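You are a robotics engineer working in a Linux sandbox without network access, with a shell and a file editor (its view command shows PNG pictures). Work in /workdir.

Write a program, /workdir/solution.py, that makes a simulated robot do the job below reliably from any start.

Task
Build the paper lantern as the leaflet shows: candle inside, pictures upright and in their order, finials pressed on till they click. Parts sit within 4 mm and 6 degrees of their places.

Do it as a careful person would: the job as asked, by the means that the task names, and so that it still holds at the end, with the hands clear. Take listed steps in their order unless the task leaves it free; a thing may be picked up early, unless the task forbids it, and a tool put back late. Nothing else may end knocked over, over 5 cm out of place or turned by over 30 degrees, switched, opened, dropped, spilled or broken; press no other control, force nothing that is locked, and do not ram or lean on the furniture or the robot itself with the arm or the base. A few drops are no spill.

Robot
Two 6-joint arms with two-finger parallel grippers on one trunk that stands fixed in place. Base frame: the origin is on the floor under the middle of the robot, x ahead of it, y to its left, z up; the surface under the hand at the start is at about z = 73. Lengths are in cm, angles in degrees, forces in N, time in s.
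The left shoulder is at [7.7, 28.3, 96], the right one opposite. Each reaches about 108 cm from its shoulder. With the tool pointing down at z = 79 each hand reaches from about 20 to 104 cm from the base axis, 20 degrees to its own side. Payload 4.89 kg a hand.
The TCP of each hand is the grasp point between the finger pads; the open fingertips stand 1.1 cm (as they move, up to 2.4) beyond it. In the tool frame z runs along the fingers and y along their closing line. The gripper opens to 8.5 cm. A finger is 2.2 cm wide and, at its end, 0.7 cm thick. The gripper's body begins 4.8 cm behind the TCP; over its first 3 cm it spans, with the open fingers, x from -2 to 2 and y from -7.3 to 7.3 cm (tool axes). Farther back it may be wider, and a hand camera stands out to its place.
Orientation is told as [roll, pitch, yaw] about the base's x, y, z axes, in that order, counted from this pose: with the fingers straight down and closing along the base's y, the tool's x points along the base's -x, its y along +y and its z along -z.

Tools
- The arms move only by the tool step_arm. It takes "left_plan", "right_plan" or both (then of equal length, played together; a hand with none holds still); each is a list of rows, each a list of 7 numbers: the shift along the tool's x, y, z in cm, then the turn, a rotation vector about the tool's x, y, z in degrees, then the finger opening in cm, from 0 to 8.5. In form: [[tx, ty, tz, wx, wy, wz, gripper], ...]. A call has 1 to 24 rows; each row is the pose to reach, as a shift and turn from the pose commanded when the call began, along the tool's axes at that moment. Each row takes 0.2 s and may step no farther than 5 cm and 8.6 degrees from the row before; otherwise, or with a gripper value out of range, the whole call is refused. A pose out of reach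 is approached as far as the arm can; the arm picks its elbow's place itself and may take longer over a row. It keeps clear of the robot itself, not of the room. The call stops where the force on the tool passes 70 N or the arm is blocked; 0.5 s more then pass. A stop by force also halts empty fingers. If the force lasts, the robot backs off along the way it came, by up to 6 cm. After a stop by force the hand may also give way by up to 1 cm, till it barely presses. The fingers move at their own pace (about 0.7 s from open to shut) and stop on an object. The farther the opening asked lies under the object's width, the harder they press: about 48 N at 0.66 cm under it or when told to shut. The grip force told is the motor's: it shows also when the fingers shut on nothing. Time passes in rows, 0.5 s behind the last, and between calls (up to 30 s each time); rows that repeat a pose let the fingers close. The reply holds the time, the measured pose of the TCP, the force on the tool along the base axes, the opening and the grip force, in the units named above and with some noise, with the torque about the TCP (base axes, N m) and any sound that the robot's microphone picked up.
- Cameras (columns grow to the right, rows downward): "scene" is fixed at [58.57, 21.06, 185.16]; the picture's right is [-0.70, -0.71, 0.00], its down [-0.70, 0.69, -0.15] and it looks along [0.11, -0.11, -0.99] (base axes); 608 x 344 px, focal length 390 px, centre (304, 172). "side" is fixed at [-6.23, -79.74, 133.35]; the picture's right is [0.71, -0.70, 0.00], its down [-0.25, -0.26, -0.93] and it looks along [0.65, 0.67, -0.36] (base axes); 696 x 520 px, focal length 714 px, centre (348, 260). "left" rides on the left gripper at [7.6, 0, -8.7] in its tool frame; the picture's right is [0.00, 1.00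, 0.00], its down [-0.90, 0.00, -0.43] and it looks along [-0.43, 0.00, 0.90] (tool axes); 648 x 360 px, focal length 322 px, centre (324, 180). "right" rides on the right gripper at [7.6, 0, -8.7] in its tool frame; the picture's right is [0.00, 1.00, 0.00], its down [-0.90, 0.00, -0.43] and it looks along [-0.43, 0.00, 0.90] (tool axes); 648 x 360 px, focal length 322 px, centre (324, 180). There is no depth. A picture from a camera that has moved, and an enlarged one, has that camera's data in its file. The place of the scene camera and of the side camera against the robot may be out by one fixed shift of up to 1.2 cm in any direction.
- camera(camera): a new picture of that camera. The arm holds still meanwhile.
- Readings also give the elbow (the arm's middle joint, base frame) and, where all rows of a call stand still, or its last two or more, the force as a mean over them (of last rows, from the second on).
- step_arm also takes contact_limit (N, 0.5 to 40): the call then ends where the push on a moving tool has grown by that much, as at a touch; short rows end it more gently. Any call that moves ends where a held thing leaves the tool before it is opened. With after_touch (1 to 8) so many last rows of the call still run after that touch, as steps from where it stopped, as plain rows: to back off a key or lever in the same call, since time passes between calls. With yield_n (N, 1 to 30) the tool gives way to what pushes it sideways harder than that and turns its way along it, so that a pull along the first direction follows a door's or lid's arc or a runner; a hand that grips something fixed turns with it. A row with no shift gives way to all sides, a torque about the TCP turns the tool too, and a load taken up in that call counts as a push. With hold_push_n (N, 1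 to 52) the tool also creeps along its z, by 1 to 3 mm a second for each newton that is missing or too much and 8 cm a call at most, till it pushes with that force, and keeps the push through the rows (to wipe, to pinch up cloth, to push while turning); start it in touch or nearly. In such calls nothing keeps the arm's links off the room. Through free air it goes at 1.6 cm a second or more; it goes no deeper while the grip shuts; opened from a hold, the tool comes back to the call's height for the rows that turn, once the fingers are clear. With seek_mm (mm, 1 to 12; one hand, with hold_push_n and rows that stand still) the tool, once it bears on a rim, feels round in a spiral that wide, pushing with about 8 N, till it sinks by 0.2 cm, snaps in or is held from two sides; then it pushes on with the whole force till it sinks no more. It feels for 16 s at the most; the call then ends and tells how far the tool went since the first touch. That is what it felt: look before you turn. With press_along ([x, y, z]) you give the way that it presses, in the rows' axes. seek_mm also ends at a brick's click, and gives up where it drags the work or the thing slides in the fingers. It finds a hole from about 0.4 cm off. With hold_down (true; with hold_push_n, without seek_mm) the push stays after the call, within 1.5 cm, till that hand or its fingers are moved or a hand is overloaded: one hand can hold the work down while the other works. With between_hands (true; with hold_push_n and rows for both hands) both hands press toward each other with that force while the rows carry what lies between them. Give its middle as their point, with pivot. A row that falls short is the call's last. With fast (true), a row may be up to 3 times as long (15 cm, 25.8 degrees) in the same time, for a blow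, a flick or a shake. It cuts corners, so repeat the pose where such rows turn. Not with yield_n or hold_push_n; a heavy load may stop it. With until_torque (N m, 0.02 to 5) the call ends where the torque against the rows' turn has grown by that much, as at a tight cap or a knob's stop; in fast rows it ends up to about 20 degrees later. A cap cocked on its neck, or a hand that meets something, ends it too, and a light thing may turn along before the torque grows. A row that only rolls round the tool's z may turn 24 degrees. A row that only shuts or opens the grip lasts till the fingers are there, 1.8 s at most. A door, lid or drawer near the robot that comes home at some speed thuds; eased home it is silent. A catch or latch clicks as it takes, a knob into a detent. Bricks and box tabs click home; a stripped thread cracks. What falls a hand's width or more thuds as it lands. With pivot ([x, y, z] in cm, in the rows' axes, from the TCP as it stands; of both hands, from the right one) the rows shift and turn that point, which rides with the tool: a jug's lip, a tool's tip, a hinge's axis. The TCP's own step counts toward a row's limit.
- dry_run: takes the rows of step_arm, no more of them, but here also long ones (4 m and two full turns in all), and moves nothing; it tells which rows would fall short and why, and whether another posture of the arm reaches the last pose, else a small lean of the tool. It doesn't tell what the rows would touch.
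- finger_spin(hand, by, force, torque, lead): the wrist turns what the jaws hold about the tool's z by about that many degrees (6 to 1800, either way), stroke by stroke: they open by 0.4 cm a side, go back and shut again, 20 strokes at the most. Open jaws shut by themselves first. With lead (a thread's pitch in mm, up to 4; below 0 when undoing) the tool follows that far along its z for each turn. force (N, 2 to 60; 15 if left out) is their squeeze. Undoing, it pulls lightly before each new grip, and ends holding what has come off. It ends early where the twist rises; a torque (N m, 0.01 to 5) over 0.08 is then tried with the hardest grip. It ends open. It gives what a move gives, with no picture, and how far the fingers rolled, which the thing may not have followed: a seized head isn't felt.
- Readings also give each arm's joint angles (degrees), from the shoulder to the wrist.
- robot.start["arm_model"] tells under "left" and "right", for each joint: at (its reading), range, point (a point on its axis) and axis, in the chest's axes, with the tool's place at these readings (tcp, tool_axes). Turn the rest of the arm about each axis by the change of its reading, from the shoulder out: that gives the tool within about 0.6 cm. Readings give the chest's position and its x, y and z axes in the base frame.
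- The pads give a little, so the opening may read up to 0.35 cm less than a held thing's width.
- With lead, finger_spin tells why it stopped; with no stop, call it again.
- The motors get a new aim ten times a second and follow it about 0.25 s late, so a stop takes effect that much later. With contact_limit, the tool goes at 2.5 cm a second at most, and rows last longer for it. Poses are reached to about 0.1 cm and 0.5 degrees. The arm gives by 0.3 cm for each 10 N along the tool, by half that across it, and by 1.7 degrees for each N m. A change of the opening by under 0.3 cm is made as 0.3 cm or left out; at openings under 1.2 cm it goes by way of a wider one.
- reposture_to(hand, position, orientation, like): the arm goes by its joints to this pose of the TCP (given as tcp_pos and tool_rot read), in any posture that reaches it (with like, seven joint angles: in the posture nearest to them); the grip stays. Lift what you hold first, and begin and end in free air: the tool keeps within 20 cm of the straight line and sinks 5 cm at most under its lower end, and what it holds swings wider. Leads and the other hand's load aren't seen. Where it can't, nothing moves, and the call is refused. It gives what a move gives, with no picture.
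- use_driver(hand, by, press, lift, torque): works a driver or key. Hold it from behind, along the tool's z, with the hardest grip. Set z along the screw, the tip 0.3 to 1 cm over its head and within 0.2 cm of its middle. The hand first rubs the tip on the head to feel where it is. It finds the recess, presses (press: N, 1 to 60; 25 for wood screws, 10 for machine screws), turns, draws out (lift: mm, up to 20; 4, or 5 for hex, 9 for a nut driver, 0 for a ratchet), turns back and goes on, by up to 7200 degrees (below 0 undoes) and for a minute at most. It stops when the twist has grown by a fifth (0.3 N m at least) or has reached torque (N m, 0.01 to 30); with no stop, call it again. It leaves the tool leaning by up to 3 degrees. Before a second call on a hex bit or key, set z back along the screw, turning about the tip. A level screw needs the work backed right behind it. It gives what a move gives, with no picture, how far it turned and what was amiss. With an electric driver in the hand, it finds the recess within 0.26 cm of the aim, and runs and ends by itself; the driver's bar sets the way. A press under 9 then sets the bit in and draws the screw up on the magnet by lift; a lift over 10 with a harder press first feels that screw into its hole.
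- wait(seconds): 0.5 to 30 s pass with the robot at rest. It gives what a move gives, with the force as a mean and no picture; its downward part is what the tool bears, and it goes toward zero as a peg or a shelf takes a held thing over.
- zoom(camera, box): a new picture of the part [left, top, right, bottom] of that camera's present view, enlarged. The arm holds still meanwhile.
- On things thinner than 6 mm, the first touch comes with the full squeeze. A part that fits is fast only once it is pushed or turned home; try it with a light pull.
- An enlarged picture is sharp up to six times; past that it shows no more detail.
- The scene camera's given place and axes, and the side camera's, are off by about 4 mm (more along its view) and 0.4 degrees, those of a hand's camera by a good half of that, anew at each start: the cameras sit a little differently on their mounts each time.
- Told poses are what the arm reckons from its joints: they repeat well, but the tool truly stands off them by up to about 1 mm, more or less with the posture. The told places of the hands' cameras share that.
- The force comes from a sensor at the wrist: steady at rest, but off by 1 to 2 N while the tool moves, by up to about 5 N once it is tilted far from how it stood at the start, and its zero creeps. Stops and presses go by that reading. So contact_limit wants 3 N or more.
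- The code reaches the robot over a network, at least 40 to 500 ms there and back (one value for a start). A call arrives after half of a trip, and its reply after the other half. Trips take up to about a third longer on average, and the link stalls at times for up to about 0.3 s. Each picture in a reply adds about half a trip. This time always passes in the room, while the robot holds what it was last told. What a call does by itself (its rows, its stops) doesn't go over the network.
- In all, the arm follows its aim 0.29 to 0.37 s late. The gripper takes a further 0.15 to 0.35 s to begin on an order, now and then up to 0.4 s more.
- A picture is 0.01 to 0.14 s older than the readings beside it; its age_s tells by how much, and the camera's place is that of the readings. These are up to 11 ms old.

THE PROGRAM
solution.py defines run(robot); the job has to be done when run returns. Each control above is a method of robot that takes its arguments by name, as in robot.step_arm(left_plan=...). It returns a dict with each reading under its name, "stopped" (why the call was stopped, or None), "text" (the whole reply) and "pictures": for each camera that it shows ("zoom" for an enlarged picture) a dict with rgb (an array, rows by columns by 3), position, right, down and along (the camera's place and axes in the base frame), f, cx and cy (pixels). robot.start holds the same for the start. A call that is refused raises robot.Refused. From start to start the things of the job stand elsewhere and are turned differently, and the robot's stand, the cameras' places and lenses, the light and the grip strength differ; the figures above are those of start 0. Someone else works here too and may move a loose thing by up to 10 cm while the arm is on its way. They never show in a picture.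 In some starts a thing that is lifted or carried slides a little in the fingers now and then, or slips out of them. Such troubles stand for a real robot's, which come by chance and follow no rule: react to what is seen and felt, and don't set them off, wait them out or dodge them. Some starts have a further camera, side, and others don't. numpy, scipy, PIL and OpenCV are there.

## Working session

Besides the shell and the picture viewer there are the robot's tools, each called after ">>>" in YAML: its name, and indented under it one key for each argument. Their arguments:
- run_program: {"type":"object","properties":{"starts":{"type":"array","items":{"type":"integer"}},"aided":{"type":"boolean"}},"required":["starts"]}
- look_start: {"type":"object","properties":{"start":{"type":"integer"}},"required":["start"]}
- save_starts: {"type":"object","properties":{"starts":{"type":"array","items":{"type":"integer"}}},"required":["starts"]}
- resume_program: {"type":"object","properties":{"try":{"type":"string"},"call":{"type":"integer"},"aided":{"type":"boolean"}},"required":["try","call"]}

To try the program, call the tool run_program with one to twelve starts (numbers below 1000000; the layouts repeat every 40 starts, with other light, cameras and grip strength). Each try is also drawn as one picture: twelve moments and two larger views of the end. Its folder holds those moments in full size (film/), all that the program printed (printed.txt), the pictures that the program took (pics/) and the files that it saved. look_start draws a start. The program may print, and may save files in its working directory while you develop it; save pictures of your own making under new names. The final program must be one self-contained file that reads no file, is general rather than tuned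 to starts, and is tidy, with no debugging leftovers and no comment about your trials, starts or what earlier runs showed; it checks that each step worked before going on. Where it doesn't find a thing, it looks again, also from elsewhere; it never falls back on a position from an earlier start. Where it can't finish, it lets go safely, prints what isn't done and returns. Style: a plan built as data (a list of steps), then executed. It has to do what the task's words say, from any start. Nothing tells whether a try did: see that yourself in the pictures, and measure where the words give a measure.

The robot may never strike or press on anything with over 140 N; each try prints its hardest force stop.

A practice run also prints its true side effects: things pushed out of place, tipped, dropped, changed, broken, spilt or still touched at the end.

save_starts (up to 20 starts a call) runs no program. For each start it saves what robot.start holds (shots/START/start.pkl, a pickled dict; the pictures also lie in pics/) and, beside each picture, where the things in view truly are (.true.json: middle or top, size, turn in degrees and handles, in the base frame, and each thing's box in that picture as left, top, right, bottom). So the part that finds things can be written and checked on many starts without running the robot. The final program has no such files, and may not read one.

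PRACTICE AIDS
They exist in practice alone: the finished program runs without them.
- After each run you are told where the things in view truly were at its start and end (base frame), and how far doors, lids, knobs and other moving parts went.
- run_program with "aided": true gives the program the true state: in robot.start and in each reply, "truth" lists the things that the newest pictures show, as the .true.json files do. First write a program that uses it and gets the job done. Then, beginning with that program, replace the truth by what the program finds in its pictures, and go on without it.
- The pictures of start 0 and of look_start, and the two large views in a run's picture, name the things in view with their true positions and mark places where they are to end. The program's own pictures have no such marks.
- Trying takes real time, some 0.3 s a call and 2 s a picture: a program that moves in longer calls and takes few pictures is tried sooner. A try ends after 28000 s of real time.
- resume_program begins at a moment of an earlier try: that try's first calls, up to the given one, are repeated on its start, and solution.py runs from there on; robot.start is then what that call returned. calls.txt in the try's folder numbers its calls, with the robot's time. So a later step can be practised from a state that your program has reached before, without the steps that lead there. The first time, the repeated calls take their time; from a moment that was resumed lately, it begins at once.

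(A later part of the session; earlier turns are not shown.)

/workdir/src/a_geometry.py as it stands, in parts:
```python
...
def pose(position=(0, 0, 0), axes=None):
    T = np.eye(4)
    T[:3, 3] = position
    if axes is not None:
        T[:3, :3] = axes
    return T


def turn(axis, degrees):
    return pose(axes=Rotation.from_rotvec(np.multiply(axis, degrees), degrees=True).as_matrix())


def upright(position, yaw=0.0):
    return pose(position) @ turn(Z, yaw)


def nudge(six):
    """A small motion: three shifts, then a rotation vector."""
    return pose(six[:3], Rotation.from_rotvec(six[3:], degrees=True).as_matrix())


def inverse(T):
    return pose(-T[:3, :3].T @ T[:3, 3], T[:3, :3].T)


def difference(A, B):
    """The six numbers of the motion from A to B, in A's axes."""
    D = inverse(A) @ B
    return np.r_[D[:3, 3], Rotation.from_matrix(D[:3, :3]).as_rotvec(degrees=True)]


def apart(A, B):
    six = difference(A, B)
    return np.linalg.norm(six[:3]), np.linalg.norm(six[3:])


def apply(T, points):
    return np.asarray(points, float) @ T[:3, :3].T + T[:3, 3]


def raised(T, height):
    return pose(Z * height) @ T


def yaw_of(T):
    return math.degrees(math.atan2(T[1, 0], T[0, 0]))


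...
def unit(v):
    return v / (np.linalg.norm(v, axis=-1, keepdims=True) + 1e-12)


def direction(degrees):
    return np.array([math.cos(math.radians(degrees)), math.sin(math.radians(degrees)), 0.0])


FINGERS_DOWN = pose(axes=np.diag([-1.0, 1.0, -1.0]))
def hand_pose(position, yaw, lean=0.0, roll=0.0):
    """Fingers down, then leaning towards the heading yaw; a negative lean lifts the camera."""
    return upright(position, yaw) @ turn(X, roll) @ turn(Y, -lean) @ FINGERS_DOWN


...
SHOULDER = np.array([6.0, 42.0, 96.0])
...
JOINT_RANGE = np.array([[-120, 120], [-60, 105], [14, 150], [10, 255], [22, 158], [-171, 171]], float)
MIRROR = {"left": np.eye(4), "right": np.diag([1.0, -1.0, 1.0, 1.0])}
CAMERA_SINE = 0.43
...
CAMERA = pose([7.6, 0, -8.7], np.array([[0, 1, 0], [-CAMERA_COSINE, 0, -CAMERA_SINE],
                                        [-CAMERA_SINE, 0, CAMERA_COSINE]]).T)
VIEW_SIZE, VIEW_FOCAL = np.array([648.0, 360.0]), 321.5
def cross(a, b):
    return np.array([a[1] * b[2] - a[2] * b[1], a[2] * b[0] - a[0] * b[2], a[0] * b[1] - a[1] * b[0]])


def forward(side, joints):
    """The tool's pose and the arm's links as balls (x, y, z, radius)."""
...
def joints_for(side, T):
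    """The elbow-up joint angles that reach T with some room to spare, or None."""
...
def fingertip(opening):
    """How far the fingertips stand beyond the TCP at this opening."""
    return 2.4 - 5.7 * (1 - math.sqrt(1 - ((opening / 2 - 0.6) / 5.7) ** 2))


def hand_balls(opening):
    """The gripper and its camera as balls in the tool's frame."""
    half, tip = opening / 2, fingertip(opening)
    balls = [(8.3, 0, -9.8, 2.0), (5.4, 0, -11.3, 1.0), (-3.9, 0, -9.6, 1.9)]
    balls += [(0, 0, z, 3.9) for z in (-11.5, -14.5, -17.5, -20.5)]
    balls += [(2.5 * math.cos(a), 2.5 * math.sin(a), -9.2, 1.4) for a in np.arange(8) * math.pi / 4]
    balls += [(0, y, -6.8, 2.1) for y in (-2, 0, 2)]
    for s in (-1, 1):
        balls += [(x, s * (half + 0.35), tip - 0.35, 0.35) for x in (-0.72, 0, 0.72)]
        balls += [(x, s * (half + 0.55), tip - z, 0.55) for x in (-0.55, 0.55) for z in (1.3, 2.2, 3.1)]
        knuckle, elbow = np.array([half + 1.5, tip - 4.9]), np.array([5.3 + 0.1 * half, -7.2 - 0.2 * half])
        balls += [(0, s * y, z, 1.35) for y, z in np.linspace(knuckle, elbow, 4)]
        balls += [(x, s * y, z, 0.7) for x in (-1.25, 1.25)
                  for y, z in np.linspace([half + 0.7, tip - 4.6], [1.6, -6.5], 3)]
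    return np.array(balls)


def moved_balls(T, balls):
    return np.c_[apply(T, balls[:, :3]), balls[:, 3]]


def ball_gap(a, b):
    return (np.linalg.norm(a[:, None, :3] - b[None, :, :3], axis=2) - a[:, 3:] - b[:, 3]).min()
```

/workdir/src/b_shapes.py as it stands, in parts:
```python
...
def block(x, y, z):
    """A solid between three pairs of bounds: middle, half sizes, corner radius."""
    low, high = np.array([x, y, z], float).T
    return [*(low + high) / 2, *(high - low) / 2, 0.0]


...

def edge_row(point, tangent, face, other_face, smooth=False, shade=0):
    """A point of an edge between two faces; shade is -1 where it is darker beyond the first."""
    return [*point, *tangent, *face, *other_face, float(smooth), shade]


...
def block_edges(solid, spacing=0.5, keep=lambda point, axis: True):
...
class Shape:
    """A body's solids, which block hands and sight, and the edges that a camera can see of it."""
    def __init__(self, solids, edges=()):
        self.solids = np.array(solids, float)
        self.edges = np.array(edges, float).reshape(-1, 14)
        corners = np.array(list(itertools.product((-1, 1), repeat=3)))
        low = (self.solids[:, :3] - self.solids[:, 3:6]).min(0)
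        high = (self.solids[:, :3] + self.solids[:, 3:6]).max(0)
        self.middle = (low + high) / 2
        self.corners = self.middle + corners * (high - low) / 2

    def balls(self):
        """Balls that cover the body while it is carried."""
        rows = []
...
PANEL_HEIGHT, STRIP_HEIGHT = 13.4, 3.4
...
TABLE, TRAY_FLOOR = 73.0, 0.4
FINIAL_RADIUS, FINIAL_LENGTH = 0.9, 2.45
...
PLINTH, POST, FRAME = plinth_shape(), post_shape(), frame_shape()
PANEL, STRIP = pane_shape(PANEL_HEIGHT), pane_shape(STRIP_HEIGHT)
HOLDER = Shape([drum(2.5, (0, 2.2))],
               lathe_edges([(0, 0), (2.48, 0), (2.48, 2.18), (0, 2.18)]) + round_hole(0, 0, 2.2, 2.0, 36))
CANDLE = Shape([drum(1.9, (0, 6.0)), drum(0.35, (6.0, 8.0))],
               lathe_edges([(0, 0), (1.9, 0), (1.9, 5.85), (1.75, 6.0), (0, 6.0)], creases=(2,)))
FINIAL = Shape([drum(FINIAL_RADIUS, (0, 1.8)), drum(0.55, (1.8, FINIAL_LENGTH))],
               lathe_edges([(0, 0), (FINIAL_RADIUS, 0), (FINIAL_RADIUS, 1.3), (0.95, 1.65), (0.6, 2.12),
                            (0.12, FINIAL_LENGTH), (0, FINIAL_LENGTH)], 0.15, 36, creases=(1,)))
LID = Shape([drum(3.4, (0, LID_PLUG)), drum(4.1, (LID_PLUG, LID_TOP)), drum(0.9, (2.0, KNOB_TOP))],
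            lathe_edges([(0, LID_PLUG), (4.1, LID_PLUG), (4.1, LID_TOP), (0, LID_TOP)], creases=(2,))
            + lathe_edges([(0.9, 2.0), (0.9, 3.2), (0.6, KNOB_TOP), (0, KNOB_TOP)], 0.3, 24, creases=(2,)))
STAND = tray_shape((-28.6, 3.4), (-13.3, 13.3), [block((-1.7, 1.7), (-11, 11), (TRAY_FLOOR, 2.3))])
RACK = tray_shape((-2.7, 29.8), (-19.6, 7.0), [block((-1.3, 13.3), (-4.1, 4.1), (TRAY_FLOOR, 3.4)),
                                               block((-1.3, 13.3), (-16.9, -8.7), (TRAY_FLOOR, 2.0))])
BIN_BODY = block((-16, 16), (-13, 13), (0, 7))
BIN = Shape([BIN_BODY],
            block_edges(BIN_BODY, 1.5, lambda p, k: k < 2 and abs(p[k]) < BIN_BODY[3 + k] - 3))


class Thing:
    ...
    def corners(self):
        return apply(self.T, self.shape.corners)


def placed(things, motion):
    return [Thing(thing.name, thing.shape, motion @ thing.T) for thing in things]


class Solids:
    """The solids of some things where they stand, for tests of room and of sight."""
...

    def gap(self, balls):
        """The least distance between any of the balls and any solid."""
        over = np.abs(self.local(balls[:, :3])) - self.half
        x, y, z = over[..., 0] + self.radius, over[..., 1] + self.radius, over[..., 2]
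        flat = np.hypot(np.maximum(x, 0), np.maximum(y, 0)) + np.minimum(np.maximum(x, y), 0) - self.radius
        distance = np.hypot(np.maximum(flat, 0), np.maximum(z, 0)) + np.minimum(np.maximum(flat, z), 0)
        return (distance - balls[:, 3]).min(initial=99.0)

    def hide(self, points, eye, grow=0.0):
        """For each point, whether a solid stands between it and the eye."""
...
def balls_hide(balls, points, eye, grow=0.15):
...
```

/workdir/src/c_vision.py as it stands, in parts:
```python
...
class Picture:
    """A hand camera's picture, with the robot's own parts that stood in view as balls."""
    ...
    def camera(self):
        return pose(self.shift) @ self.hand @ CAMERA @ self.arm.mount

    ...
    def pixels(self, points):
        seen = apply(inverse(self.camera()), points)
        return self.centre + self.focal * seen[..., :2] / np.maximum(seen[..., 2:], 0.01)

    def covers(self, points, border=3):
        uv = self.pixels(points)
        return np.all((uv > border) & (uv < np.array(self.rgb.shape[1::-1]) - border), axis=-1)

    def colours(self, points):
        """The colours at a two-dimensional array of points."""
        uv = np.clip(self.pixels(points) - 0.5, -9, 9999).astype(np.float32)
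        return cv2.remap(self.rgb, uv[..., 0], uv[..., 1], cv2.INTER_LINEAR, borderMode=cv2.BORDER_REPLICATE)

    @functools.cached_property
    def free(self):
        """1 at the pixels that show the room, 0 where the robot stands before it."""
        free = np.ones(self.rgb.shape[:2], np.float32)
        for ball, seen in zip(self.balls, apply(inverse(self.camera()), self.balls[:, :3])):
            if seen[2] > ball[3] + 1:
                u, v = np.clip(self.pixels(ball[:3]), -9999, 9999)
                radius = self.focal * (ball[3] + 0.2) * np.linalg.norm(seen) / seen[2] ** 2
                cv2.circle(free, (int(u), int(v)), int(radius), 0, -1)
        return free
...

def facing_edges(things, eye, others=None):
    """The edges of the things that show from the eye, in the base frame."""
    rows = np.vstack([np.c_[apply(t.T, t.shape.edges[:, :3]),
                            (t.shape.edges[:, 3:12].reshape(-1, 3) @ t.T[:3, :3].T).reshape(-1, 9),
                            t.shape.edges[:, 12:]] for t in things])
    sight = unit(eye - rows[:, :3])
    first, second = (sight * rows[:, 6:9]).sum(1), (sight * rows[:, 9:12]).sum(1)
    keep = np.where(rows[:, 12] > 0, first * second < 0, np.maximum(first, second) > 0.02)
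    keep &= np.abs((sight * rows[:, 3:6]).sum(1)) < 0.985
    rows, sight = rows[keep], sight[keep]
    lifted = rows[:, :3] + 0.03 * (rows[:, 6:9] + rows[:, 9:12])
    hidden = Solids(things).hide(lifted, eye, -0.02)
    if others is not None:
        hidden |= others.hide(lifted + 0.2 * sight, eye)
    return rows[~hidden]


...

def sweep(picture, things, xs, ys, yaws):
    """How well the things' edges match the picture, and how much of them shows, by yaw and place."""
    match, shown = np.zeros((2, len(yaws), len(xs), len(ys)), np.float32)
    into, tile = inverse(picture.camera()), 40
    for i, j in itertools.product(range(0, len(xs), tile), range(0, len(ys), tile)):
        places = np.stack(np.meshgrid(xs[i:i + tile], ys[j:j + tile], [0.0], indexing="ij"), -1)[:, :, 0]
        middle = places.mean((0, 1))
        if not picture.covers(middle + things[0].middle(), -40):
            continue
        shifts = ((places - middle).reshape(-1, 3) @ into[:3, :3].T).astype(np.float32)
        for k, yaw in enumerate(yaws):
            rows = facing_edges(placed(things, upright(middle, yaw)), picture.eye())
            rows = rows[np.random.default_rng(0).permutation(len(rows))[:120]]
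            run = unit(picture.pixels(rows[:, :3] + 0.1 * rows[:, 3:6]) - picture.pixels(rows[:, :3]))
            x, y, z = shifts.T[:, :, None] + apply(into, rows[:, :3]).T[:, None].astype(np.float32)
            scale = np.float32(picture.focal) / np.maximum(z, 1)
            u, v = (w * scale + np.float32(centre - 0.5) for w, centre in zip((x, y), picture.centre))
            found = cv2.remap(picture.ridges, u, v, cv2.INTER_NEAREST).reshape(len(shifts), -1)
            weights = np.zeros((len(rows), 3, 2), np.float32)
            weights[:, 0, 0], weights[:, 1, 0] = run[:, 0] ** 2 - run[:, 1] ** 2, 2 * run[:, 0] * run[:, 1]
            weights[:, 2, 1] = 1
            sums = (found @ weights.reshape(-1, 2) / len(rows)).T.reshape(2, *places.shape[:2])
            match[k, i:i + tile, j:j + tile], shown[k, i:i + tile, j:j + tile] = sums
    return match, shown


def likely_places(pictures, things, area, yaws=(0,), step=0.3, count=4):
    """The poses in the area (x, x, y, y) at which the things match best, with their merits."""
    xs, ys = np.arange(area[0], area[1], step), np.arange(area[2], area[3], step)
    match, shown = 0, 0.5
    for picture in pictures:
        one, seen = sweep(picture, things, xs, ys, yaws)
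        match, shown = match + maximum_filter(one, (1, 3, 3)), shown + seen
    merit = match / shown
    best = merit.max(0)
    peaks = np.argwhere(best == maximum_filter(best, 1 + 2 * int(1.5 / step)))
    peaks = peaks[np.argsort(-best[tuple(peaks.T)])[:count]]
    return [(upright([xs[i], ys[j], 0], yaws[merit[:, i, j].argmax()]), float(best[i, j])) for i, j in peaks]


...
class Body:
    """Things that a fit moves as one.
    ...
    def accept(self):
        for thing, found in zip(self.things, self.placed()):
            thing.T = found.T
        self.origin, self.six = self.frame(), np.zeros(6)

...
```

```bash
cd /workdir && python - <<'EOF'
s=open('/workdir/src/c_vision.py').read()
a=s.index('    @functools.cached_property\n    def free'); b=s.index('def facing_edges')
s=s[:a]+'''    def free(self, known):
        """1 at the pixels that show neither the robot nor the known things, else 0."""
        free = np.ones(self.rgb.shape[:2], np.uint8)
        for ball, seen in zip(self.balls, apply(inverse(self.camera()), self.balls[:, :3])):
            if seen[2] > ball[3] + 1:
                u, v = np.clip(self.pixels(ball[:3]), -9999, 9999)
                radius = self.focal * (ball[3] + 0.2) * np.linalg.norm(seen) / seen[2] ** 2
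                cv2.circle(free, (int(u), int(v)), int(radius), 0, -1)
        for thing in known:
            for solid in thing.shape.solids:
                points = apply(thing.T, outline(solid, 0.25))
                if points[:, 2].max() > TABLE + TRAY_FLOOR + 0.3 and apply(inverse(self.camera()), points)[:, 2].min() > 1:
                    cv2.fillConvexPoly(free, cv2.convexHull(np.clip(self.pixels(points), -9999, 9999).astype(np.int32)), 0)
        return free.astype(np.float32)

    def ridges(self, known):
        """For each pixel, the way that an edge runs there as a doubled angle, and whether it is free."""
        smooth, free = cv2.GaussianBlur(self.rgb, (0, 0), 0.8), self.free(known)
        gx, gy = (cv2.Sobel(smooth, cv2.CV_32F, *order, scale=0.125) for order in ((1, 0), (0, 1)))
        power = (gx ** 2 + gy ** 2).mean(2) + (0.045 * (smooth.mean(2) + 25)) ** 2
        field = np.dstack([(gy ** 2 - gx ** 2).mean(2) / power, -2 * (gx * gy).mean(2) / power])
        return np.dstack([cv2.GaussianBlur(field, (0, 0), 0.9) * free[..., None], free])


'''+s[b:]
s=s.replace("def sweep(picture, things, xs, ys, yaws):","def sweep(picture, things, known, xs, ys, yaws):")
s=s.replace("into, tile = inverse(picture.camera()), 40","ridges, into, tile = picture.ridges(known), inverse(picture.camera()), 40")
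s=s.replace("cv2.remap(picture.ridges, u","cv2.remap(ridges, u")
s=s.replace("def likely_places(pictures, things, area,","def likely_places(pictures, things, known, area,")
s=s.replace("sweep(picture, things, xs, ys, yaws)\n        match, shown = match + maximum_filter(one, (1, 3, 3)), shown + seen","sweep(picture, things, known, xs, ys, yaws)\n        match, shown = match + (one + maximum_filter(one, (1, 3, 3))) / 2, shown + seen")
open('/workdir/src/c_vision.py','w').write(s)
s=open('/workdir/src/b_shapes.py').read()
s=s.replace('''def edge_row(''','''def outline(solid, grow=0.0):
    """Points whose hull is the solid."""
    if solid[6]:
        around = [(solid[6] + grow) * direction(angle) for angle in range(0, 360, 20)]
    else:
        around = [(x * (solid[3] + grow), y * (solid[4] + grow), 0) for x in (-1, 1) for y in (-1, 1)]
    return np.vstack([np.add(around, solid[:3] + side * (solid[5] + grow) * Z) for side in (-1, 1)])


def edge_row(''',1)
s=s.replace('''        corners = np.array(list(itertools.product((-1, 1), repeat=3)))
        low = (self.solids[:, :3] - self.solids[:, 3:6]).min(0)
        high = (self.solids[:, :3] + self.solids[:, 3:6]).max(0)
        self.middle = (low + high) / 2
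        self.corners = self.middle + corners * (high - low) / 2

    def balls(self):''','''        low = (self.solids[:, :3] - self.solids[:, 3:6]).min(0)
        high = (self.solids[:, :3] + self.solids[:, 3:6]).max(0)
        self.middle = (low + high) / 2
        self.corners = outline(np.array(block(*zip(low, high))))

    @functools.cached_property
    def balls(self):''')
s=s.replace('''BIN_BODY = block((-16, 16), (-13, 13), (0, 7))
BIN = Shape([BIN_BODY],
            block_edges(BIN_BODY, 1.5, lambda p, k: k < 2 and abs(p[k]) < BIN_BODY[3 + k] - 3))
''','')
s=s.replace('''    def gap(self, balls):
        """The least distance between any of the balls and any solid."""
''','''    def gaps(self, balls):
        """For each ball, its distance from the nearest solid."""
''').replace("        return (distance - balls[:, 3]).min(initial=99.0)\n","        return distance.min(0, initial=99.0) - balls[:, 3]\n\n    def gap(self, balls):\n        return self.gaps(balls).min()\n")
open('/workdir/src/b_shapes.py','w').write(s)
s=open('/workdir/src/a_geometry.py').read()
s=s.replace('def hand_balls(opening):','@functools.lru_cache(64)\ndef hand_balls(opening):')
open('/workdir/src/a_geometry.py','w').write(s)
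EOF
cat > src/d_arms.py <<'EOF'


# ---------------------------------------------------------------- moving an arm

class Trouble(Exception):
    """Something has not worked."""


class Lost(Trouble):
    """A part is not where it should be: it has been moved, or has left the fingers."""


WIDE_OPEN, ROW_SHIFT, ROW_TURN, CALL_ROWS = 8.5, 4.5, 8.0, 21


class Arm:
    """One arm: what it last told, what it holds, and its simple moves."""

    def __init__(self, robot, side):
        self.robot, self.side, self.mount, self.jaws = robot, side, np.eye(4), WIDE_OPEN
        self.held = self.grip = None
        self.width = 0.0
        self.read(robot.start)

    def read(self, reply):
        axes = Rotation.from_euler("xyz", reply[self.side + "_tool_rot"], degrees=True).as_matrix()
        self.T = pose(reply[self.side + "_tcp_pos"], axes) @ FINGERS_DOWN
        self.joints = np.delete(reply[self.side + "_joint angles"], 2)
        self.opening = float(np.clip(reply[self.side + "_opening"], 0, WIDE_OPEN))
        self.force, self.text = np.array(reply[self.side + "_wrist_force"]), reply.get("text", "")
        if self.held:
            self.held.T = self.T @ self.grip
            if self.opening < 0.5 * self.width:
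                part, self.held = self.held, None
                raise Lost(f"the {part.name} has left the fingers")

    def take(self, part):
        self.held, self.grip, self.width = part, inverse(self.T) @ part.T, self.opening

    def balls(self, T=None):
        """The arm and its hand as balls, as they stand or with the tool at T."""
        joints = self.joints if T is None else joints_for(self.side, T)
        hand = moved_balls(self.T if T is None else T, hand_balls(round(self.opening, 1)))
        return hand if joints is None else np.vstack([hand, forward(self.side, joints)[1]])

    def play(self, poses, jaws=None, **options):
        """Goes through the poses; gives why the arm stopped before the last of them, or None."""
        self.jaws, start = self.jaws if jaws is None else jaws, self.T
        for k in range(0, len(poses), CALL_ROWS):
            some = poses[k:k + CALL_ROWS]
            rows = [[*map(float, difference(start, T)), float(self.jaws)] for T in some]
            reply = self.robot.step_arm(**{self.side + "_plan": rows}, **options)
            self.read(reply)
            if reply["stopped"]:
                return reply["stopped"]
            if "hold_push_n" not in options and apart(some[-1], self.T)[0] > 1.5:
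                return "fell short"
            start = some[-1]
        return None

    def line(self, T, jaws=None, step=ROW_SHIFT, settle=1, **options):
        return self.play(between(self.T, T, step) + [T] * settle, jaws, **options)

    def set_jaws(self, jaws):
        self.play([self.T] * 2, jaws)

    def follow(self, route, jaws=None):
        """Moves by straight lines in the joints through each posture of the route."""
        poses = [self.T]
        for a, b in zip(route, route[1:]):
            fine = [forward(self.side, q)[0] for q in np.linspace(a, b, 2 + int(2 * np.abs(b - a).max()))]
            for before, T in zip(fine, fine[1:]):
                shift, angle = apart(poses[-1], T)
                if shift > ROW_SHIFT or angle > ROW_TURN:
                    poses.append(before)
            poses.append(fine[-1])
        return self.play(poses[1:] + poses[-1:], jaws)


def between(A, B, step=ROW_SHIFT):
    """Poses on the straight way from A to B, without A."""
    six = difference(A, B)
    count = max(1, math.ceil(max(np.linalg.norm(six[:3]) / step, np.linalg.norm(six[3:]) / min(ROW_TURN, 6 * step))))
    return [A @ nudge(six * k / count) for k in range(1, count + 1)]


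# ---------------------------------------------------------------- the room to move in

TRAVEL_MARGIN, ARM_MARGIN = 1.6, 3.5
PARKED = {"left": hand_pose((50, 48, 113), 0), "right": hand_pose((50, -48, 113), 0)}


@functools.lru_cache(64)
def padded_hand(opening):
    """The hand's balls, grown by the room that each needs: least at the fingertips."""
    balls = hand_balls(opening).copy()
    balls[:, 3] += np.clip(0.06 * (fingertip(opening) - balls[:, 2]), 0.03, 0.7)
    return balls


class Room:
    """Tells how much room an arm has among some things, and beside the other arm."""

    def __init__(self, side, things, other_arm, load=None):
        self.side, self.solids, self.other_arm, self.load = side, Solids(things), other_arm, load

    def around(self, joints, opening):
        T, links = forward(self.side, joints)
        balls = [moved_balls(T, padded_hand(round(opening, 1))), links + [0, 0, 0, 1.5]]
        balls = np.vstack(balls if self.load is None else balls + [moved_balls(T, self.load)])
        return min(self.solids.gap(balls), ball_gap(balls, self.other_arm) - ARM_MARGIN + TRAVEL_MARGIN)

    def at(self, T, opening):
        joints = joints_for(self.side, T)
        return -9.0 if joints is None else self.around(joints, opening)

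    def passable(self, a, b, opening):
        """Whether the straight way in the joints keeps its margin, or as much of it as its ends have."""
        length = np.abs(b - a) @ [1.6, 1.6, 1.2, 0.8, 0.7, 0.3]
        first, last = (self.around(q, opening) - 0.15 for q in (a, b))
        done = 0.5
        while done < length:
            gap = self.around(a + (b - a) * done / length, opening)
            if gap < min(TRAVEL_MARGIN, first + 0.1 * done, last + 0.1 * (length - done)):
                return False
            done += max(1.0, gap)
        return True

    def stopovers(self, joints, opening):
        """The posture itself, and clear ones above, behind and beside it."""
        T = forward(self.side, joints)[0]
        back = unit((apply(MIRROR[self.side], SHOULDER) - T[:3, 3]) * (X + Y))
        shifts = [up * Z + flat for up in (5, 10, 16, 24, 0)
                  for flat in (0 * back, 10 * back, 24 * back, 14 * cross(Z, back), -14 * cross(Z, back))]
        found = [joints_for(self.side, pose(shift) @ T) for shift in shifts if shift.any()]
        return [joints] + [q for q in found if q is not None and self.around(q, opening) > TRAVEL_MARGIN]

    def route(self, start, goal, opening):
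        """The shortest clear way by up to two stopovers, as a list of postures, or None."""
        if self.passable(start, goal, opening):
            return [start, goal]
        firsts = [q for q in self.stopovers(start, opening) if self.passable(start, q, opening)]
        lasts = [q for q in self.stopovers(goal, opening) if self.passable(q, goal, opening)]
        routes = [[start, a, b, goal] for a in firsts for b in lasts]
        routes.sort(key=lambda route: np.linalg.norm(np.diff(route, axis=0) * [3, 3, 2, 1, 1, 0.5], axis=1).sum())
        for route in routes[:200]:
            if self.passable(route[1], route[2], opening):
                return [q for k, q in enumerate(route) if k == 0 or q is not route[k - 1]]
        return None


def fixed(name, *solids):
    return Thing(name, Shape(solids), np.eye(4))


class Bench:
    """Both arms and all that is known to stand on the table."""

    def __init__(self, robot):
        self.robot = robot
        self.left, self.right = self.arms = Arm(robot, "left"), Arm(robot, "right")
        self.bounds = [fixed("unseen things", block((56, 200), (-150, 150), (0, 96)), block((95, 200), (-150, 150), (0, 101)))]
        self.things, self.built = [], []

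    def named(self, name):
        return [thing for thing in self.things if thing.name == name]

    def besides(self, things):
        return [thing for thing in self.things if thing not in things]

    def other(self, arm):
        return self.right if arm is self.left else self.left

    def room(self, arm, without=(), alone=False):
        """The room for this arm with its load; when alone, without it and with the other arm parked."""
        other = self.other(arm)
        load = moved_balls(arm.grip, arm.held.shape.balls) if arm.held and not alone else None
        return Room(arm.side, self.bounds + self.besides([arm.held, *without]),
                    other.balls(PARKED[other.side] if alone else None), load)

    def travel(self, arm, T, jaws=None):
        """Takes the hand to T by a clear way."""
        goal, other = joints_for(arm.side, T), self.other(arm)
        if goal is None:
            raise Trouble(f"the {arm.side} hand does not reach its goal")
        for _ in range(3):
            if apart(arm.T, T)[0] < 0.4 and apart(arm.T, T)[1] < 1.5:
                return
            room, opening = self.room(arm), max(arm.opening, jaws or 0)
            in_the_way = ball_gap(arm.balls(T), other.balls()) < ARM_MARGIN
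            route = None if in_the_way else room.route(arm.joints, goal, opening)
            if route is not None:
                arm.follow(route, jaws)
            elif not other.held and T is not PARKED[arm.side]:
                self.park(other)
        if apart(arm.T, T)[0] > 1.0:
            raise Trouble(f"the {arm.side} hand has no clear way")

    def park(self, arm):
        self.travel(arm, PARKED[arm.side])

    def picture(self, arm, points=None, margin=0.0):
        """A picture from this hand; given points, enlarged to them and a margin around them."""
        balls = np.vstack([each.balls() for each in self.arms])
        if points is None:
            return Picture(arm, self.robot.camera(camera=arm.side)["pictures"][arm.side], arm.T[:3, 3], balls)
        seen = apply(inverse(arm.T @ CAMERA @ arm.mount), np.reshape(points, (-1, 3)))
        depth = np.maximum(seen[:, 2:], 2.0)
        uv, pad = VIEW_SIZE / 2 + VIEW_FOCAL * seen[:, :2] / depth, VIEW_FOCAL * margin / depth
        low, high = np.clip((uv - pad).min(0), 0, VIEW_SIZE), np.clip((uv + pad).max(0), 0, VIEW_SIZE)
        half = VIEW_SIZE / 2 * np.clip(((high - low) / VIEW_SIZE).max(), 1 / 6, 1)
        middle = np.clip((low + high) / 2, half, VIEW_SIZE - half)
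        reply = self.robot.zoom(camera=arm.side, box=[*map(float, middle - half), *map(float, middle + half)])
        return Picture(arm, reply["pictures"]["zoom"], arm.T[:3, 3], balls)

    def viewpoints(self, arm, points, elevations, distances, merit, keep_off=None):
        """Clear poses of the hand from which its camera sees the points, the best by merit(sight) first."""
        points = np.reshape(points, (-1, 3))
        middle, room, solids, found = points.mean(0), self.room(arm), Solids(self.things), []
        other_arm = self.other(arm).balls()
        if keep_off is not None:
            room.other_arm = np.vstack([room.other_arm, keep_off])
        for heading, elevation, distance, camera_up in itertools.product(range(0, 360, 15), elevations, distances, (0, 1)):
            T = view_pose(middle, heading, elevation, distance, camera_up)
            joints = joints_for(arm.side, T)
            if joints is not None and room.around(joints, WIDE_OPEN) > TRAVEL_MARGIN + 1:
                eye = (T @ CAMERA)[:3, 3]
                fronts = points + 1.5 * unit(eye - points)
                hidden = np.mean(solids.hide(fronts, eye) | balls_hide(other_arm, fronts, eye))
                effort = np.abs(joints - arm.joints).sum() / 1500 + distance / 100 + strain(joints) / 5
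                found.append((merit(unit(middle - eye)) - 2 * hidden - effort, T))
        return [T for _, T in sorted(found, key=lambda pair: -pair[0])]

    def look_at(self, arm, points, elevations=(50, 65, 80), distances=(28, 36, 46), merit=lambda sight: 0, keep_off=None):
        """Takes the hand to where its camera sees the points well; tells whether it got there."""
        for T in self.viewpoints(arm, points, elevations, distances, merit, keep_off)[:6]:
            route = self.room(arm).route(arm.joints, joints_for(arm.side, T), WIDE_OPEN)
            if route is not None and arm.follow(route, WIDE_OPEN) is None:
                return True
        return False


def view_pose(point, heading, elevation, distance, camera_up):
    """The hand's pose that shows the point a little above the middle of the picture, clear of the fingers."""
    aim = math.degrees(math.asin(CAMERA_SINE)) - 10
    H = hand_pose((0, 0, 0), heading + 180, elevation - 90 - aim) if camera_up else \
        hand_pose((0, 0, 0), heading, 90 - elevation - aim)
    sight = direction(heading) * math.cos(math.radians(elevation)) - Z * math.sin(math.radians(elevation))
    return pose(point - distance * sight - (H @ CAMERA)[:3, 3]) @ H


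def strain(joints):
    """Zero for an easy posture; it grows towards one as a joint comes near its end."""
    spare = np.minimum(joints - JOINT_RANGE[:, 0], JOINT_RANGE[:, 1] - joints)
    return float(np.sum(np.maximum(1 - spare / 18, 0) ** 2))
EOF
cat > src/e_survey.py <<'EOF'


# ---------------------------------------------------------------- finding the parts

WORK_AREA = (56, 110, -62, 85)
PICTURES = {"plum": (0.7, -0.5, -0.1), "orchid": (-0.6, 0.6, 0.0), "chrysanthemum": (0.5, 0.4, -0.9),
            "bamboo": (-0.5, -0.1, 0.8)}
FLAT_SPREAD, FLAT_SEARCH = (1, 1, 0.2, 0, 0, 3), (0.7, 0.7, 0, 0, 0, 3)


def on_table(x=0.0, y=0.0, height=0.0, yaw=0.0):
    return upright((x, y, TABLE + height), yaw)


LYING_FINIAL = on_table(-FINIAL_LENGTH / 2, 0, 0.2 + FINIAL_RADIUS) @ turn(Y, 90)
SOUGHT = {
    "plinth": ([Thing("plinth", PLINTH, on_table())], np.arange(-45, 45, 3)),
    "stand": ([Thing("stand", STAND, on_table())] + [Thing("post", POST, on_table(0, y, 0.5)) for y in (-9, -3, 3, 9)],
              np.arange(-16, 17, 2)),
    "rack": ([Thing("rack", RACK, on_table())]
             + [Thing(name, shape, on_table(x, y, TRAY_FLOOR, 90)) for x in (0, 4, 8, 12)
                for name, shape, y in (("panel", PANEL, 0), ("strip", STRIP, -12.8))], np.arange(-24, 25, 2)),
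    "frame": ([Thing("frame", FRAME, on_table(height=1.4))], np.arange(-45, 45, 3)),
    "lid": ([Thing("lid", LID, on_table(height=0.2))], [0]),
    "holder": ([Thing("holder", HOLDER, on_table(height=0.2))], [0]),
    "candle": ([Thing("candle", CANDLE, on_table(height=0.2))], [0]),
    "finial": ([Thing("finial", FINIAL, LYING_FINIAL)], np.arange(0, 360, 30)),
}


def overview(bench, round_number):
    """Pictures of the whole table; each round takes them from other places."""
    x, sideways, height, lean = ((60, 0, 115, 12), (66, 10, 118, 0), (56, -9, 112, 20))[round_number]
    pictures = []
    for arm, places in ((bench.right, (-6, -30)), (bench.left, (16, 38, 60))):
        bench.park(bench.other(arm))
        for y in places:
            bench.travel(arm, hand_pose((x, y + sideways, height), 0, lean), WIDE_OPEN)
            pictures.append(bench.picture(arm))
    return pictures


def find_large(bench, pictures, name, area):
    """Finds a large thing, with what stands in it, in the overview; takes more pictures if need be."""
    things, yaws = SOUGHT[name]
    for round_number in range(3):
        if len(pictures) <= 5 * round_number:
            pictures += overview(bench, round_number)
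        bodies = [Body(placed(things, place), place @ on_table(), FLAT_SPREAD, FLAT_SEARCH)
                  for place, merit in likely_places(pictures, things, bench.things, area, yaws, 0.35, 2) if merit > 0.12]
        for body in bodies:
            fit(pictures, [body], bench.things)
        for body in sorted(bodies, key=lambda body: -body.agreement):
            if body.agreement > 0.4:
                body.accept()
                bench.things += body.things
                return body.things[0]
    raise Trouble(f"the {name} was not found")


def tune_cameras(bench, plinth):
    """Looks at the plinth from all round with each hand, to learn how the cameras sit."""
    for _ in range(2):
        pictures = []
        for arm in (bench.left, bench.right):
            bench.park(bench.other(arm))
            out = unit((plinth.middle() - apply(MIRROR[arm.side], SHOULDER)) * (X + Y))
            for angle, elevation in ((0, 50), (75, 80), (150, 80), (-75, 80), (-40, 55)):
                sight = apply(turn(Z, angle), out)
                heading = math.degrees(math.atan2(sight[1], sight[0]))
                poses = [view_pose(plinth.middle(), heading, elevation + tip, distance, 0)
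                         for tip in (0, 15, 30) for distance in (42, 48)]
                clear = [T for T in poses if bench.room(arm).at(T, WIDE_OPEN) > TRAVEL_MARGIN]
                if clear:
                    bench.travel(arm, clear[0])
                    pictures.append(bench.picture(arm, plinth.corners(), 1.0))
        settle_on(pictures[-2:], bench, plinth)
        misses = calibrate(pictures, plinth, bench.besides([plinth]))
        if len(misses) >= 6 and max(misses) < 0.1:
            return
    raise Trouble("the views of the plinth do not agree")


def settle_on(pictures, bench, thing, reach=1.2):
    """Corrects the place of a thing that stands flat; tells whether the pictures show it there."""
    body = Body([thing], pose(thing.middle()), FLAT_SPREAD, (reach, reach, 0, 0, 0, 4))
    fit(pictures, [body], bench.besides([thing]))
    if body.agreement > 0.5:
        body.accept()
    return body.agreement > 0.5


def find_bin(bench, pictures):
    """Marks the largest pink thing, a bin with its contents, as something to keep clear of."""
    xs, ys = np.arange(50, 115, 0.5), np.arange(-70, 110, 0.5)
    grid = np.stack(np.meshgrid(xs, ys, [TABLE + 1], indexing="ij"), -1)[:, :, 0]
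    votes = np.zeros((2, len(xs), len(ys)))
    for picture in pictures:
        uv = np.clip(picture.pixels(grid), -9, 9999).astype(np.float32)
        free = cv2.remap(picture.free(bench.things), uv[..., 0], uv[..., 1], cv2.INTER_NEAREST) > 0
        red, green, blue = np.moveaxis(cv2.GaussianBlur(picture.colours(grid), (0, 0), 1) + 4, -1, 0)
        tint = red * blue / green ** 2
        pink = tint > 1.35 * np.median(tint[free & (grid[..., 0] > 72) & (grid[..., 0] < 92)])
        votes += [free & pink, free]
    pink = cv2.morphologyEx((votes[0] > 0.6 * votes[1]).astype(np.uint8), cv2.MORPH_OPEN, np.ones((3, 3)))
    count, labels, stats, _ = cv2.connectedComponentsWithStats(pink)
    if count > 1 and stats[1:, cv2.CC_STAT_AREA].max() > 400:
        points = grid[labels == 1 + stats[1:, cv2.CC_STAT_AREA].argmax()]
        (x, y), (far_x, far_y) = points[:, :2].min(0) - 0.5, points[:, :2].max(0) + 0.5
        bench.things.append(fixed("bin", block((x, far_x), (y, far_y + 10), (TABLE, TABLE + 7.5)),
                                  block((x + 3, far_x - 3), (y + 2, far_y + 10), (TABLE, TABLE + 12))))


def name_panels(bench):
    """Tells the four pictures apart by the colour of their paper."""
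    panels, colours = bench.named("panel"), []
    tops = np.array([apply(panel.T, (x, 0, PANEL_HEIGHT - 1.5)) for panel in panels for x in (-4, 4)])
    bench.park(bench.left)
    bench.look_at(bench.right, tops, (50, 58), merit=lambda sight: 2 * abs(sight @ panels[0].T[:3, 1]))
    picture = bench.picture(bench.right, tops, 4.0)
    for panel in panels:
        face = 0.3 * np.sign((picture.eye() - panel.middle()) @ panel.T[:3, 1])
        points = apply(panel.T, list(itertools.product(np.linspace(-3.6, 3.6, 12), [face], np.linspace(6, 12.2, 14))))
        points = points[picture.covers(points) & ~Solids(bench.besides([panel])).hide(points, picture.eye(), 0.25)]
        if len(points) < 10:
            raise Trouble("a panel's picture is hidden")
        colours.append(np.log(np.median(picture.colours(points[None])[0], axis=0) + 4))
    tints = np.array(colours) - np.mean(colours, axis=0)
    tints = unit(tints - tints.mean(1, keepdims=True))
    names = max(itertools.permutations(PICTURES), key=lambda names: np.sum(tints * [PICTURES[name] for name in names]))
    for panel, name in zip(panels, names):
        panel.name = name + " panel"


def floor_under(bench, point):
    """The height of the table or tray under the point."""
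    trays = Solids(bench.named("stand") + bench.named("rack"))
    return TABLE + TRAY_FLOOR * (trays.gap(np.array([[point[0], point[1], TABLE + 0.1, 0]])) < 0)


def set_down(bench, thing):
    """Puts the thing at the height at which it rests on the table or tray."""
    lowest = min(apply(thing.T, outline(solid))[:, 2].min() for solid in thing.shape.solids)
    thing.T = raised(thing.T, floor_under(bench, thing.middle()) - lowest)


def confirm_small(bench, arm, pictures, guess):
    """Checks a guess of a small part on an enlarged picture; gives the part as found, or None."""
    set_down(bench, guess)
    close = bench.picture(arm, guess.corners(), 2.0)
    bodies = []
    for angle in (0, 60, 120, 180, 240, 300) if guess.shape is FINIAL else (0,):
        frame = pose(guess.middle())
        turned = placed([guess], frame @ turn(Z, angle) @ inverse(frame))
        bodies.append(Body(turned, frame, (1, 1, 0.1, 0, 0, 20), (0.7, 0.7, 0, 0, 0, 30 * (guess.shape is FINIAL))))
        fit([close], bodies[-1:], bench.things)
    best = max(bodies, key=lambda body: body.agreement)
    return best.placed()[0] if best.agreement > 0.55 else None


def find_small(bench, wanted, area):
    """Finds the small parts that the list names, looking from other places while some are missing."""
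    wanted, arm, pictures = list(wanted), bench.left, []
    bench.park(bench.right)
    middle = np.array([np.mean(area[:2]), np.mean(area[2:]), TABLE])
    for shift, heading, elevation, distance in ((0, 0, 75, 44), (12, -30, 70, 40), (-14, 30, 70, 40), (-30, 0, 70, 46),
                                                (0, 0, 55, 40), (-50, 0, 65, 50)):
        T = view_pose(middle + shift * Y, heading, elevation, distance, 0)
        if bench.room(arm).at(T, WIDE_OPEN) < TRAVEL_MARGIN:
            continue
        bench.travel(arm, T, WIDE_OPEN)
        pictures.append(bench.picture(arm))
        if shift < -20:
            area = (area[0], area[1], area[2] + shift, area[3])
        for name in dict.fromkeys(wanted):
            things, yaws = SOUGHT[name]
            for place, merit in likely_places(pictures[-2:], things, bench.things, area, yaws, 0.2, wanted.count(name) + 1):
                guess = placed(things, place)[0]
                if name in wanted and merit > 0.12 and pictures[-1].covers(guess.corners()).all():
                    found = confirm_small(bench, arm, pictures, guess)
                    if found:
                        bench.things.append(found)
                        wanted.remove(name)
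        if not wanted:
            return
    raise Trouble("not found: " + ", ".join(wanted))


def survey(bench):
    """Finds all parts and what stands round them."""
    pictures = []
    plinth = find_large(bench, pictures, "plinth", (60, 105, -35, 45))
    tune_cameras(bench, plinth)
    y = plinth.T[1, 3]
    stand = find_large(bench, pictures, "stand", (75, 112, y + 10, y + 60))
    rack = find_large(bench, pictures, "rack", (56, 90, y - 55, y - 8))
    x, y, _ = rack.middle()
    find_large(bench, pictures, "frame", (x - 12, x + 24, y - 22, y + 16))
    find_bin(bench, pictures)
    front, back = min(stand.corners()[:, 0].min(), rack.corners()[:, 0].min()), stand.T[0, 3] + 6
    leaflet = block((back, 200), (-150, 150), (0, 101))
    bench.front = front
    bench.bounds = [fixed("table", block((front - 5, 200), (-150, 150), (0, TABLE + 9)), leaflet)]
    y = stand.T[1, 3]
    find_small(bench, ["lid", "holder", "candle"] + 4 * ["finial"], (front - 3, back - 3, y - 32, y + 24))
    bench.bounds = [fixed("table", block((front - 5, 200), (-150, 150), (0, TABLE)), leaflet)]
    name_panels(bench)
EOF
cat > dev/debug.py <<'EOF'


# ======================= development harness
import pickle, time as _time, traceback
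np.set_printoptions(suppress=True, linewidth=200)
class Spy:
    def __init__(s, robot): s.r, s.start, s.calls, s.pics = robot, robot.start, 0, 0; s.Refused = robot.Refused
    def __getattr__(s, name):
        f = getattr(s.r, name)
        def g(**kw):
            s.calls += 1
            out = f(**kw)
            if 'clock' in out: s.clock = out['clock']
            if name == 'step_arm':
                t = out['text']; extra = [l for l in t.split('\n') if l and not l.startswith(('left_', 'right_', 'clock', 'chest'))]
                side = 'left' if 'left_plan' in kw else 'right'
                LOG(f"   #{s.calls} {side[0]} n={len(kw[side+'_plan'])} g={kw[side+'_plan'][-1][6]:.1f} {dict((k,v) for k,v in kw.items() if 'plan' not in k) or ''} -> {out[side+'_tcp_pos']} {out[side+'_tool_rot']} o={out[side+'_opening']} F={out[side+'_wrist_force']} {out['stopped'] or ''} {' '.join(extra)[:260]}")
            return out
        return g
_log = open('log.txt', 'w') if __name__ != 'offline' else None
def LOG(*a): print(*a, file=_log, flush=True)
def show6(T): return np.round(np.r_[T[:3, 3], Rotation.from_matrix(T[:3, :3]).as_euler('xyz', degrees=True)], 2)
_count = [0]
_picture = Bench.picture
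def picture(self, arm, *a, **k):
    p = _picture(self, arm, *a, **k); p.number = self.robot.calls; return p
Bench.picture = picture
def pack(p): return dict(side=p.arm.side, mount=p.arm.mount.copy(), balls=p.balls.astype(np.float32), focal=p.focal, centre=p.centre, hand=p.hand, number=p.number)
SHAPES = {id(v): k for k, v in list(globals().items()) if isinstance(v, Shape)}
def packt(t): return (t.name, SHAPES.get(id(t.shape)) or t.shape.solids, t.T.copy())
_fit = fit
_recs = open('fits.pkl', 'wb') if __name__ != 'offline' else None
QUIET = [False]
def fit(pictures, bodies, others):
    rec = dict(pics=[pack(p) for p in pictures], bodies=[([packt(t) for t in b.things], b.origin.copy(), b.spread, b.search) for b in bodies], others=[packt(t) for t in others])
    _fit(pictures, bodies, others)
    if QUIET[0]: return
    _count[0] += 1; rec['id'] = _count[0]; rec['six'] = [b.six.copy() for b in bodies]; pickle.dump(rec, _recs); _recs.flush()
    LOG(f"   fit{_count[0]} {[p.number for p in pictures]} " + ' | '.join(f"{b.things[0].name}{'+' * (len(b.things) > 1)} {b.agreement:.2f} {np.round(b.six, 2)}" for b in bodies))
_calibrate = calibrate
def calibrate(pictures, plinth, others):
    QUIET[0] = True; m = _calibrate(pictures, plinth, others); QUIET[0] = False
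    LOG('   calib', np.round(m, 3), [np.round(difference(np.eye(4), a.mount), 2) for a in {p.arm: 0 for p in pictures}], show6(plinth.T)); return m
_likely = likely_places
def likely_places(pictures, things, known, area, *a):
    t = _time.process_time(); out = _likely(pictures, things, known, area, *a)
    pickle.dump(dict(id=0, likely=things[0].name, pics=[pack(p) for p in pictures], known=[packt(t) for t in known], area=area), _recs)
    LOG('   likely', things[0].name, [p.number for p in pictures], ' '.join(f"({T[0,3]:.1f},{T[1,3]:.1f},{yaw_of(T):.0f}):{m:.2f}" for T, m in out), f"{_time.process_time()-t:.1f}s"); return out
EOF
cat > dev/build.sh <<'EOF'
#!/bin/bash
# usage: build.sh [extra files appended after the harness]
cd /workdir; cat src/[a-z]_*.py "$@" > solution.py; python -m py_compile solution.py && rm -rf __pycache__ && wc -l solution.py
EOF
chmod +x dev/build.sh
cat > dev/r1.py <<'EOF'
def run(robot):
    t=_time.time(); bench = Bench(Spy(robot))
    try: survey(bench)
    except Exception: LOG(traceback.format_exc())
    for th in bench.things: LOG(th.name, show6(th.T), th.shape.solids[0][:6] if th.name=='bin' else '')
    pickle.dump([packt(t) for t in bench.things+bench.bounds], open('world.pkl','wb'))
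    bench.park(bench.right); bench.travel(bench.left, hand_pose((70,bench.named('plinth')[0].T[1,3]+8,108),0,45))
    x=bench.named('stand')[0].T[:3,3]
    bench.picture(bench.left,[[x[0]+8,x[1]-10,76],[x[0]+16,x[1]-45,92]],2)
    print(len(bench.things), bench.robot.calls, _time.time()-t)
EOF
dev/build.sh dev/debug.py dev/r1.py
```

```text
1228 solution.py
```

>>> run_program:
  starts: [6,13]

```text
start 6: the program ran to its end; ended at 99 s after 48 calls; force stops 0; side effects: none; picture: runs/010_start6/film.png
truly, at the start (base frame, cm): lantern plinth middle [85.8, 18.5, 74.8], turned -58.0 degrees; lantern post middle [92.0, 59.5, 84.0], turned -90.0 degrees; lantern post middle [92.0, 53.5, 84.0], turned -90.0 degrees; lantern post middle [92.0, 47.5, 84.0], turned -90.0 degrees; lantern post middle [92.0, 41.5, 84.0], turned -90.0 degrees; plum panel middle [73.6, -4.5, 80.1], turned -98.0 degrees; lattice strip middle [79.8, -18.2, 75.1], turned -98.0 degrees; orchid panel middle [81.6, -5.6, 80.1], turned -98.0 degrees; lattice strip middle [75.8, -17.7, 75.1], turned -98.0 degrees; chrysanthemum panel middle [69.7, -4.0, 80.1], turned -98.0 degrees; lattice strip middle [71.8, -17.2, 75.1], turned -98.0 degrees; bamboo panel middle [77.6, -5.0, 80.1], turned -98.0 degrees; lattice strip middle [67.9, -16.7, 75.1], turned -98.0 degrees; candle holder middle [66.4, 68.0, 74.1], turned 16.0 degrees; battery candle middle [86.0, 49.7, 77.4], turned 12.0 degrees; top frame middle [89.7, -18.1, 74.9], turned -98.0 degrees
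truly, at the end (base frame, cm): lantern plinth middle [85.8, 18.5, 74.8], turned -58.0 degrees; lantern post middle [92.0, 59.5, 84.0], turned -90.0 degrees; lantern post middle [92.0, 53.5, 84.0], turned -90.0 degrees; lantern post middle [92.0, 47.5, 84.0], turned -90.0 degrees; lantern post middle [92.0, 41.5, 84.0], turned -90.0 degrees; plum panel middle [73.6, -4.5, 80.1], turned -98.0 degrees; lattice strip middle [79.8, -18.2, 75.1], turned -98.0 degrees; orchid panel middle [81.6, -5.6, 80.1], turned -98.0 degrees; lattice strip middle [75.8, -17.7, 75.1], turned -98.0 degrees; chrysanthemum panel middle [69.7, -4.0, 80.1], turned -98.0 degrees; lattice strip middle [71.8, -17.2, 75.1], turned -98.0 degrees; bamboo panel middle [77.6, -5.0, 80.1], turned -98.0 degrees; lattice strip middle [67.9, -16.7, 75.1], turned -98.0 degrees; candle holder middle [66.4, 68.0, 74.1], turned 16.0 degrees; battery candle middle [86.0, 49.7, 77.4], turned 12.0 degrees; top frame middle [89.7, -18.1, 74.9], turned -98.0 degrees
24 48 110.49795794487

start 13: the program ran to its end; ended at 115 s after 51 calls; force stops 0; side effects: none; picture: runs/010_start13/film.png
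truly, at the start (base frame, cm): lantern plinth middle [80.6, 20.7, 74.8], turned -60.0 degrees; lantern post middle [97.0, 59.5, 84.0], turned -90.0 degrees; lantern post middle [97.0, 53.5, 84.0], turned -90.0 degrees; lantern post middle [97.0, 47.5, 84.0], turned -90.0 degrees; lantern post middle [97.0, 41.5, 84.0], turned -90.0 degrees; plum panel middle [77.1, -4.1, 80.1], turned -92.0 degrees; lattice strip middle [84.5, -17.2, 75.1], turned -92.0 degrees; orchid panel middle [85.1, -4.4, 80.1], turned -92.0 degrees; lattice strip middle [80.5, -17.1, 75.1], turned -92.0 degrees; chrysanthemum panel middle [73.1, -4.0, 80.1], turned -92.0 degrees; lattice strip middle [76.5, -16.9, 75.1], turned -92.0 degrees; bamboo panel middle [81.1, -4.3, 80.1], turned -92.0 degrees; lattice strip middle [72.5, -16.8, 75.1], turned -92.0 degrees; candle holder middle [79.5, 61.0, 74.5], turned 75.0 degrees; battery candle middle [79.8, 68.6, 77.0], turned -59.0 degrees; top frame middle [94.4, -16.1, 74.9], turned -92.0 degrees
truly, at the end (base frame, cm): lantern plinth middle [80.6, 20.7, 74.8], turned -60.0 degrees; lantern post middle [97.0, 59.5, 84.0], turned -90.0 degrees; lantern post middle [97.0, 53.5, 84.0], turned -90.0 degrees; lantern post middle [97.0, 47.5, 84.0], turned -90.0 degrees; lantern post middle [97.0, 41.5, 84.0], turned -90.0 degrees; plum panel middle [77.1, -4.1, 80.1], turned -92.0 degrees; lattice strip middle [84.5, -17.2, 75.1], turned -92.0 degrees; orchid panel middle [85.1, -4.4, 80.1], turned -92.0 degrees; lattice strip middle [80.5, -17.1, 75.1], turned -92.0 degrees; chrysanthemum panel middle [73.1, -4.0, 80.1], turned -92.0 degrees; lattice strip middle [76.5, -16.9, 75.1], turned -92.0 degrees; bamboo panel middle [81.1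, -4.3, 80.1], turned -92.0 degrees; lattice strip middle [72.5, -16.8, 75.1], turned -92.0 degrees; candle holder middle [79.5, 61.0, 74.5], turned 75.0 degrees; battery candle middle [79.8, 68.6, 77.0], turned -59.0 degrees; top frame middle [94.4, -16.1, 74.9], turned -92.0 degrees
24 51 123.36381435394287
```

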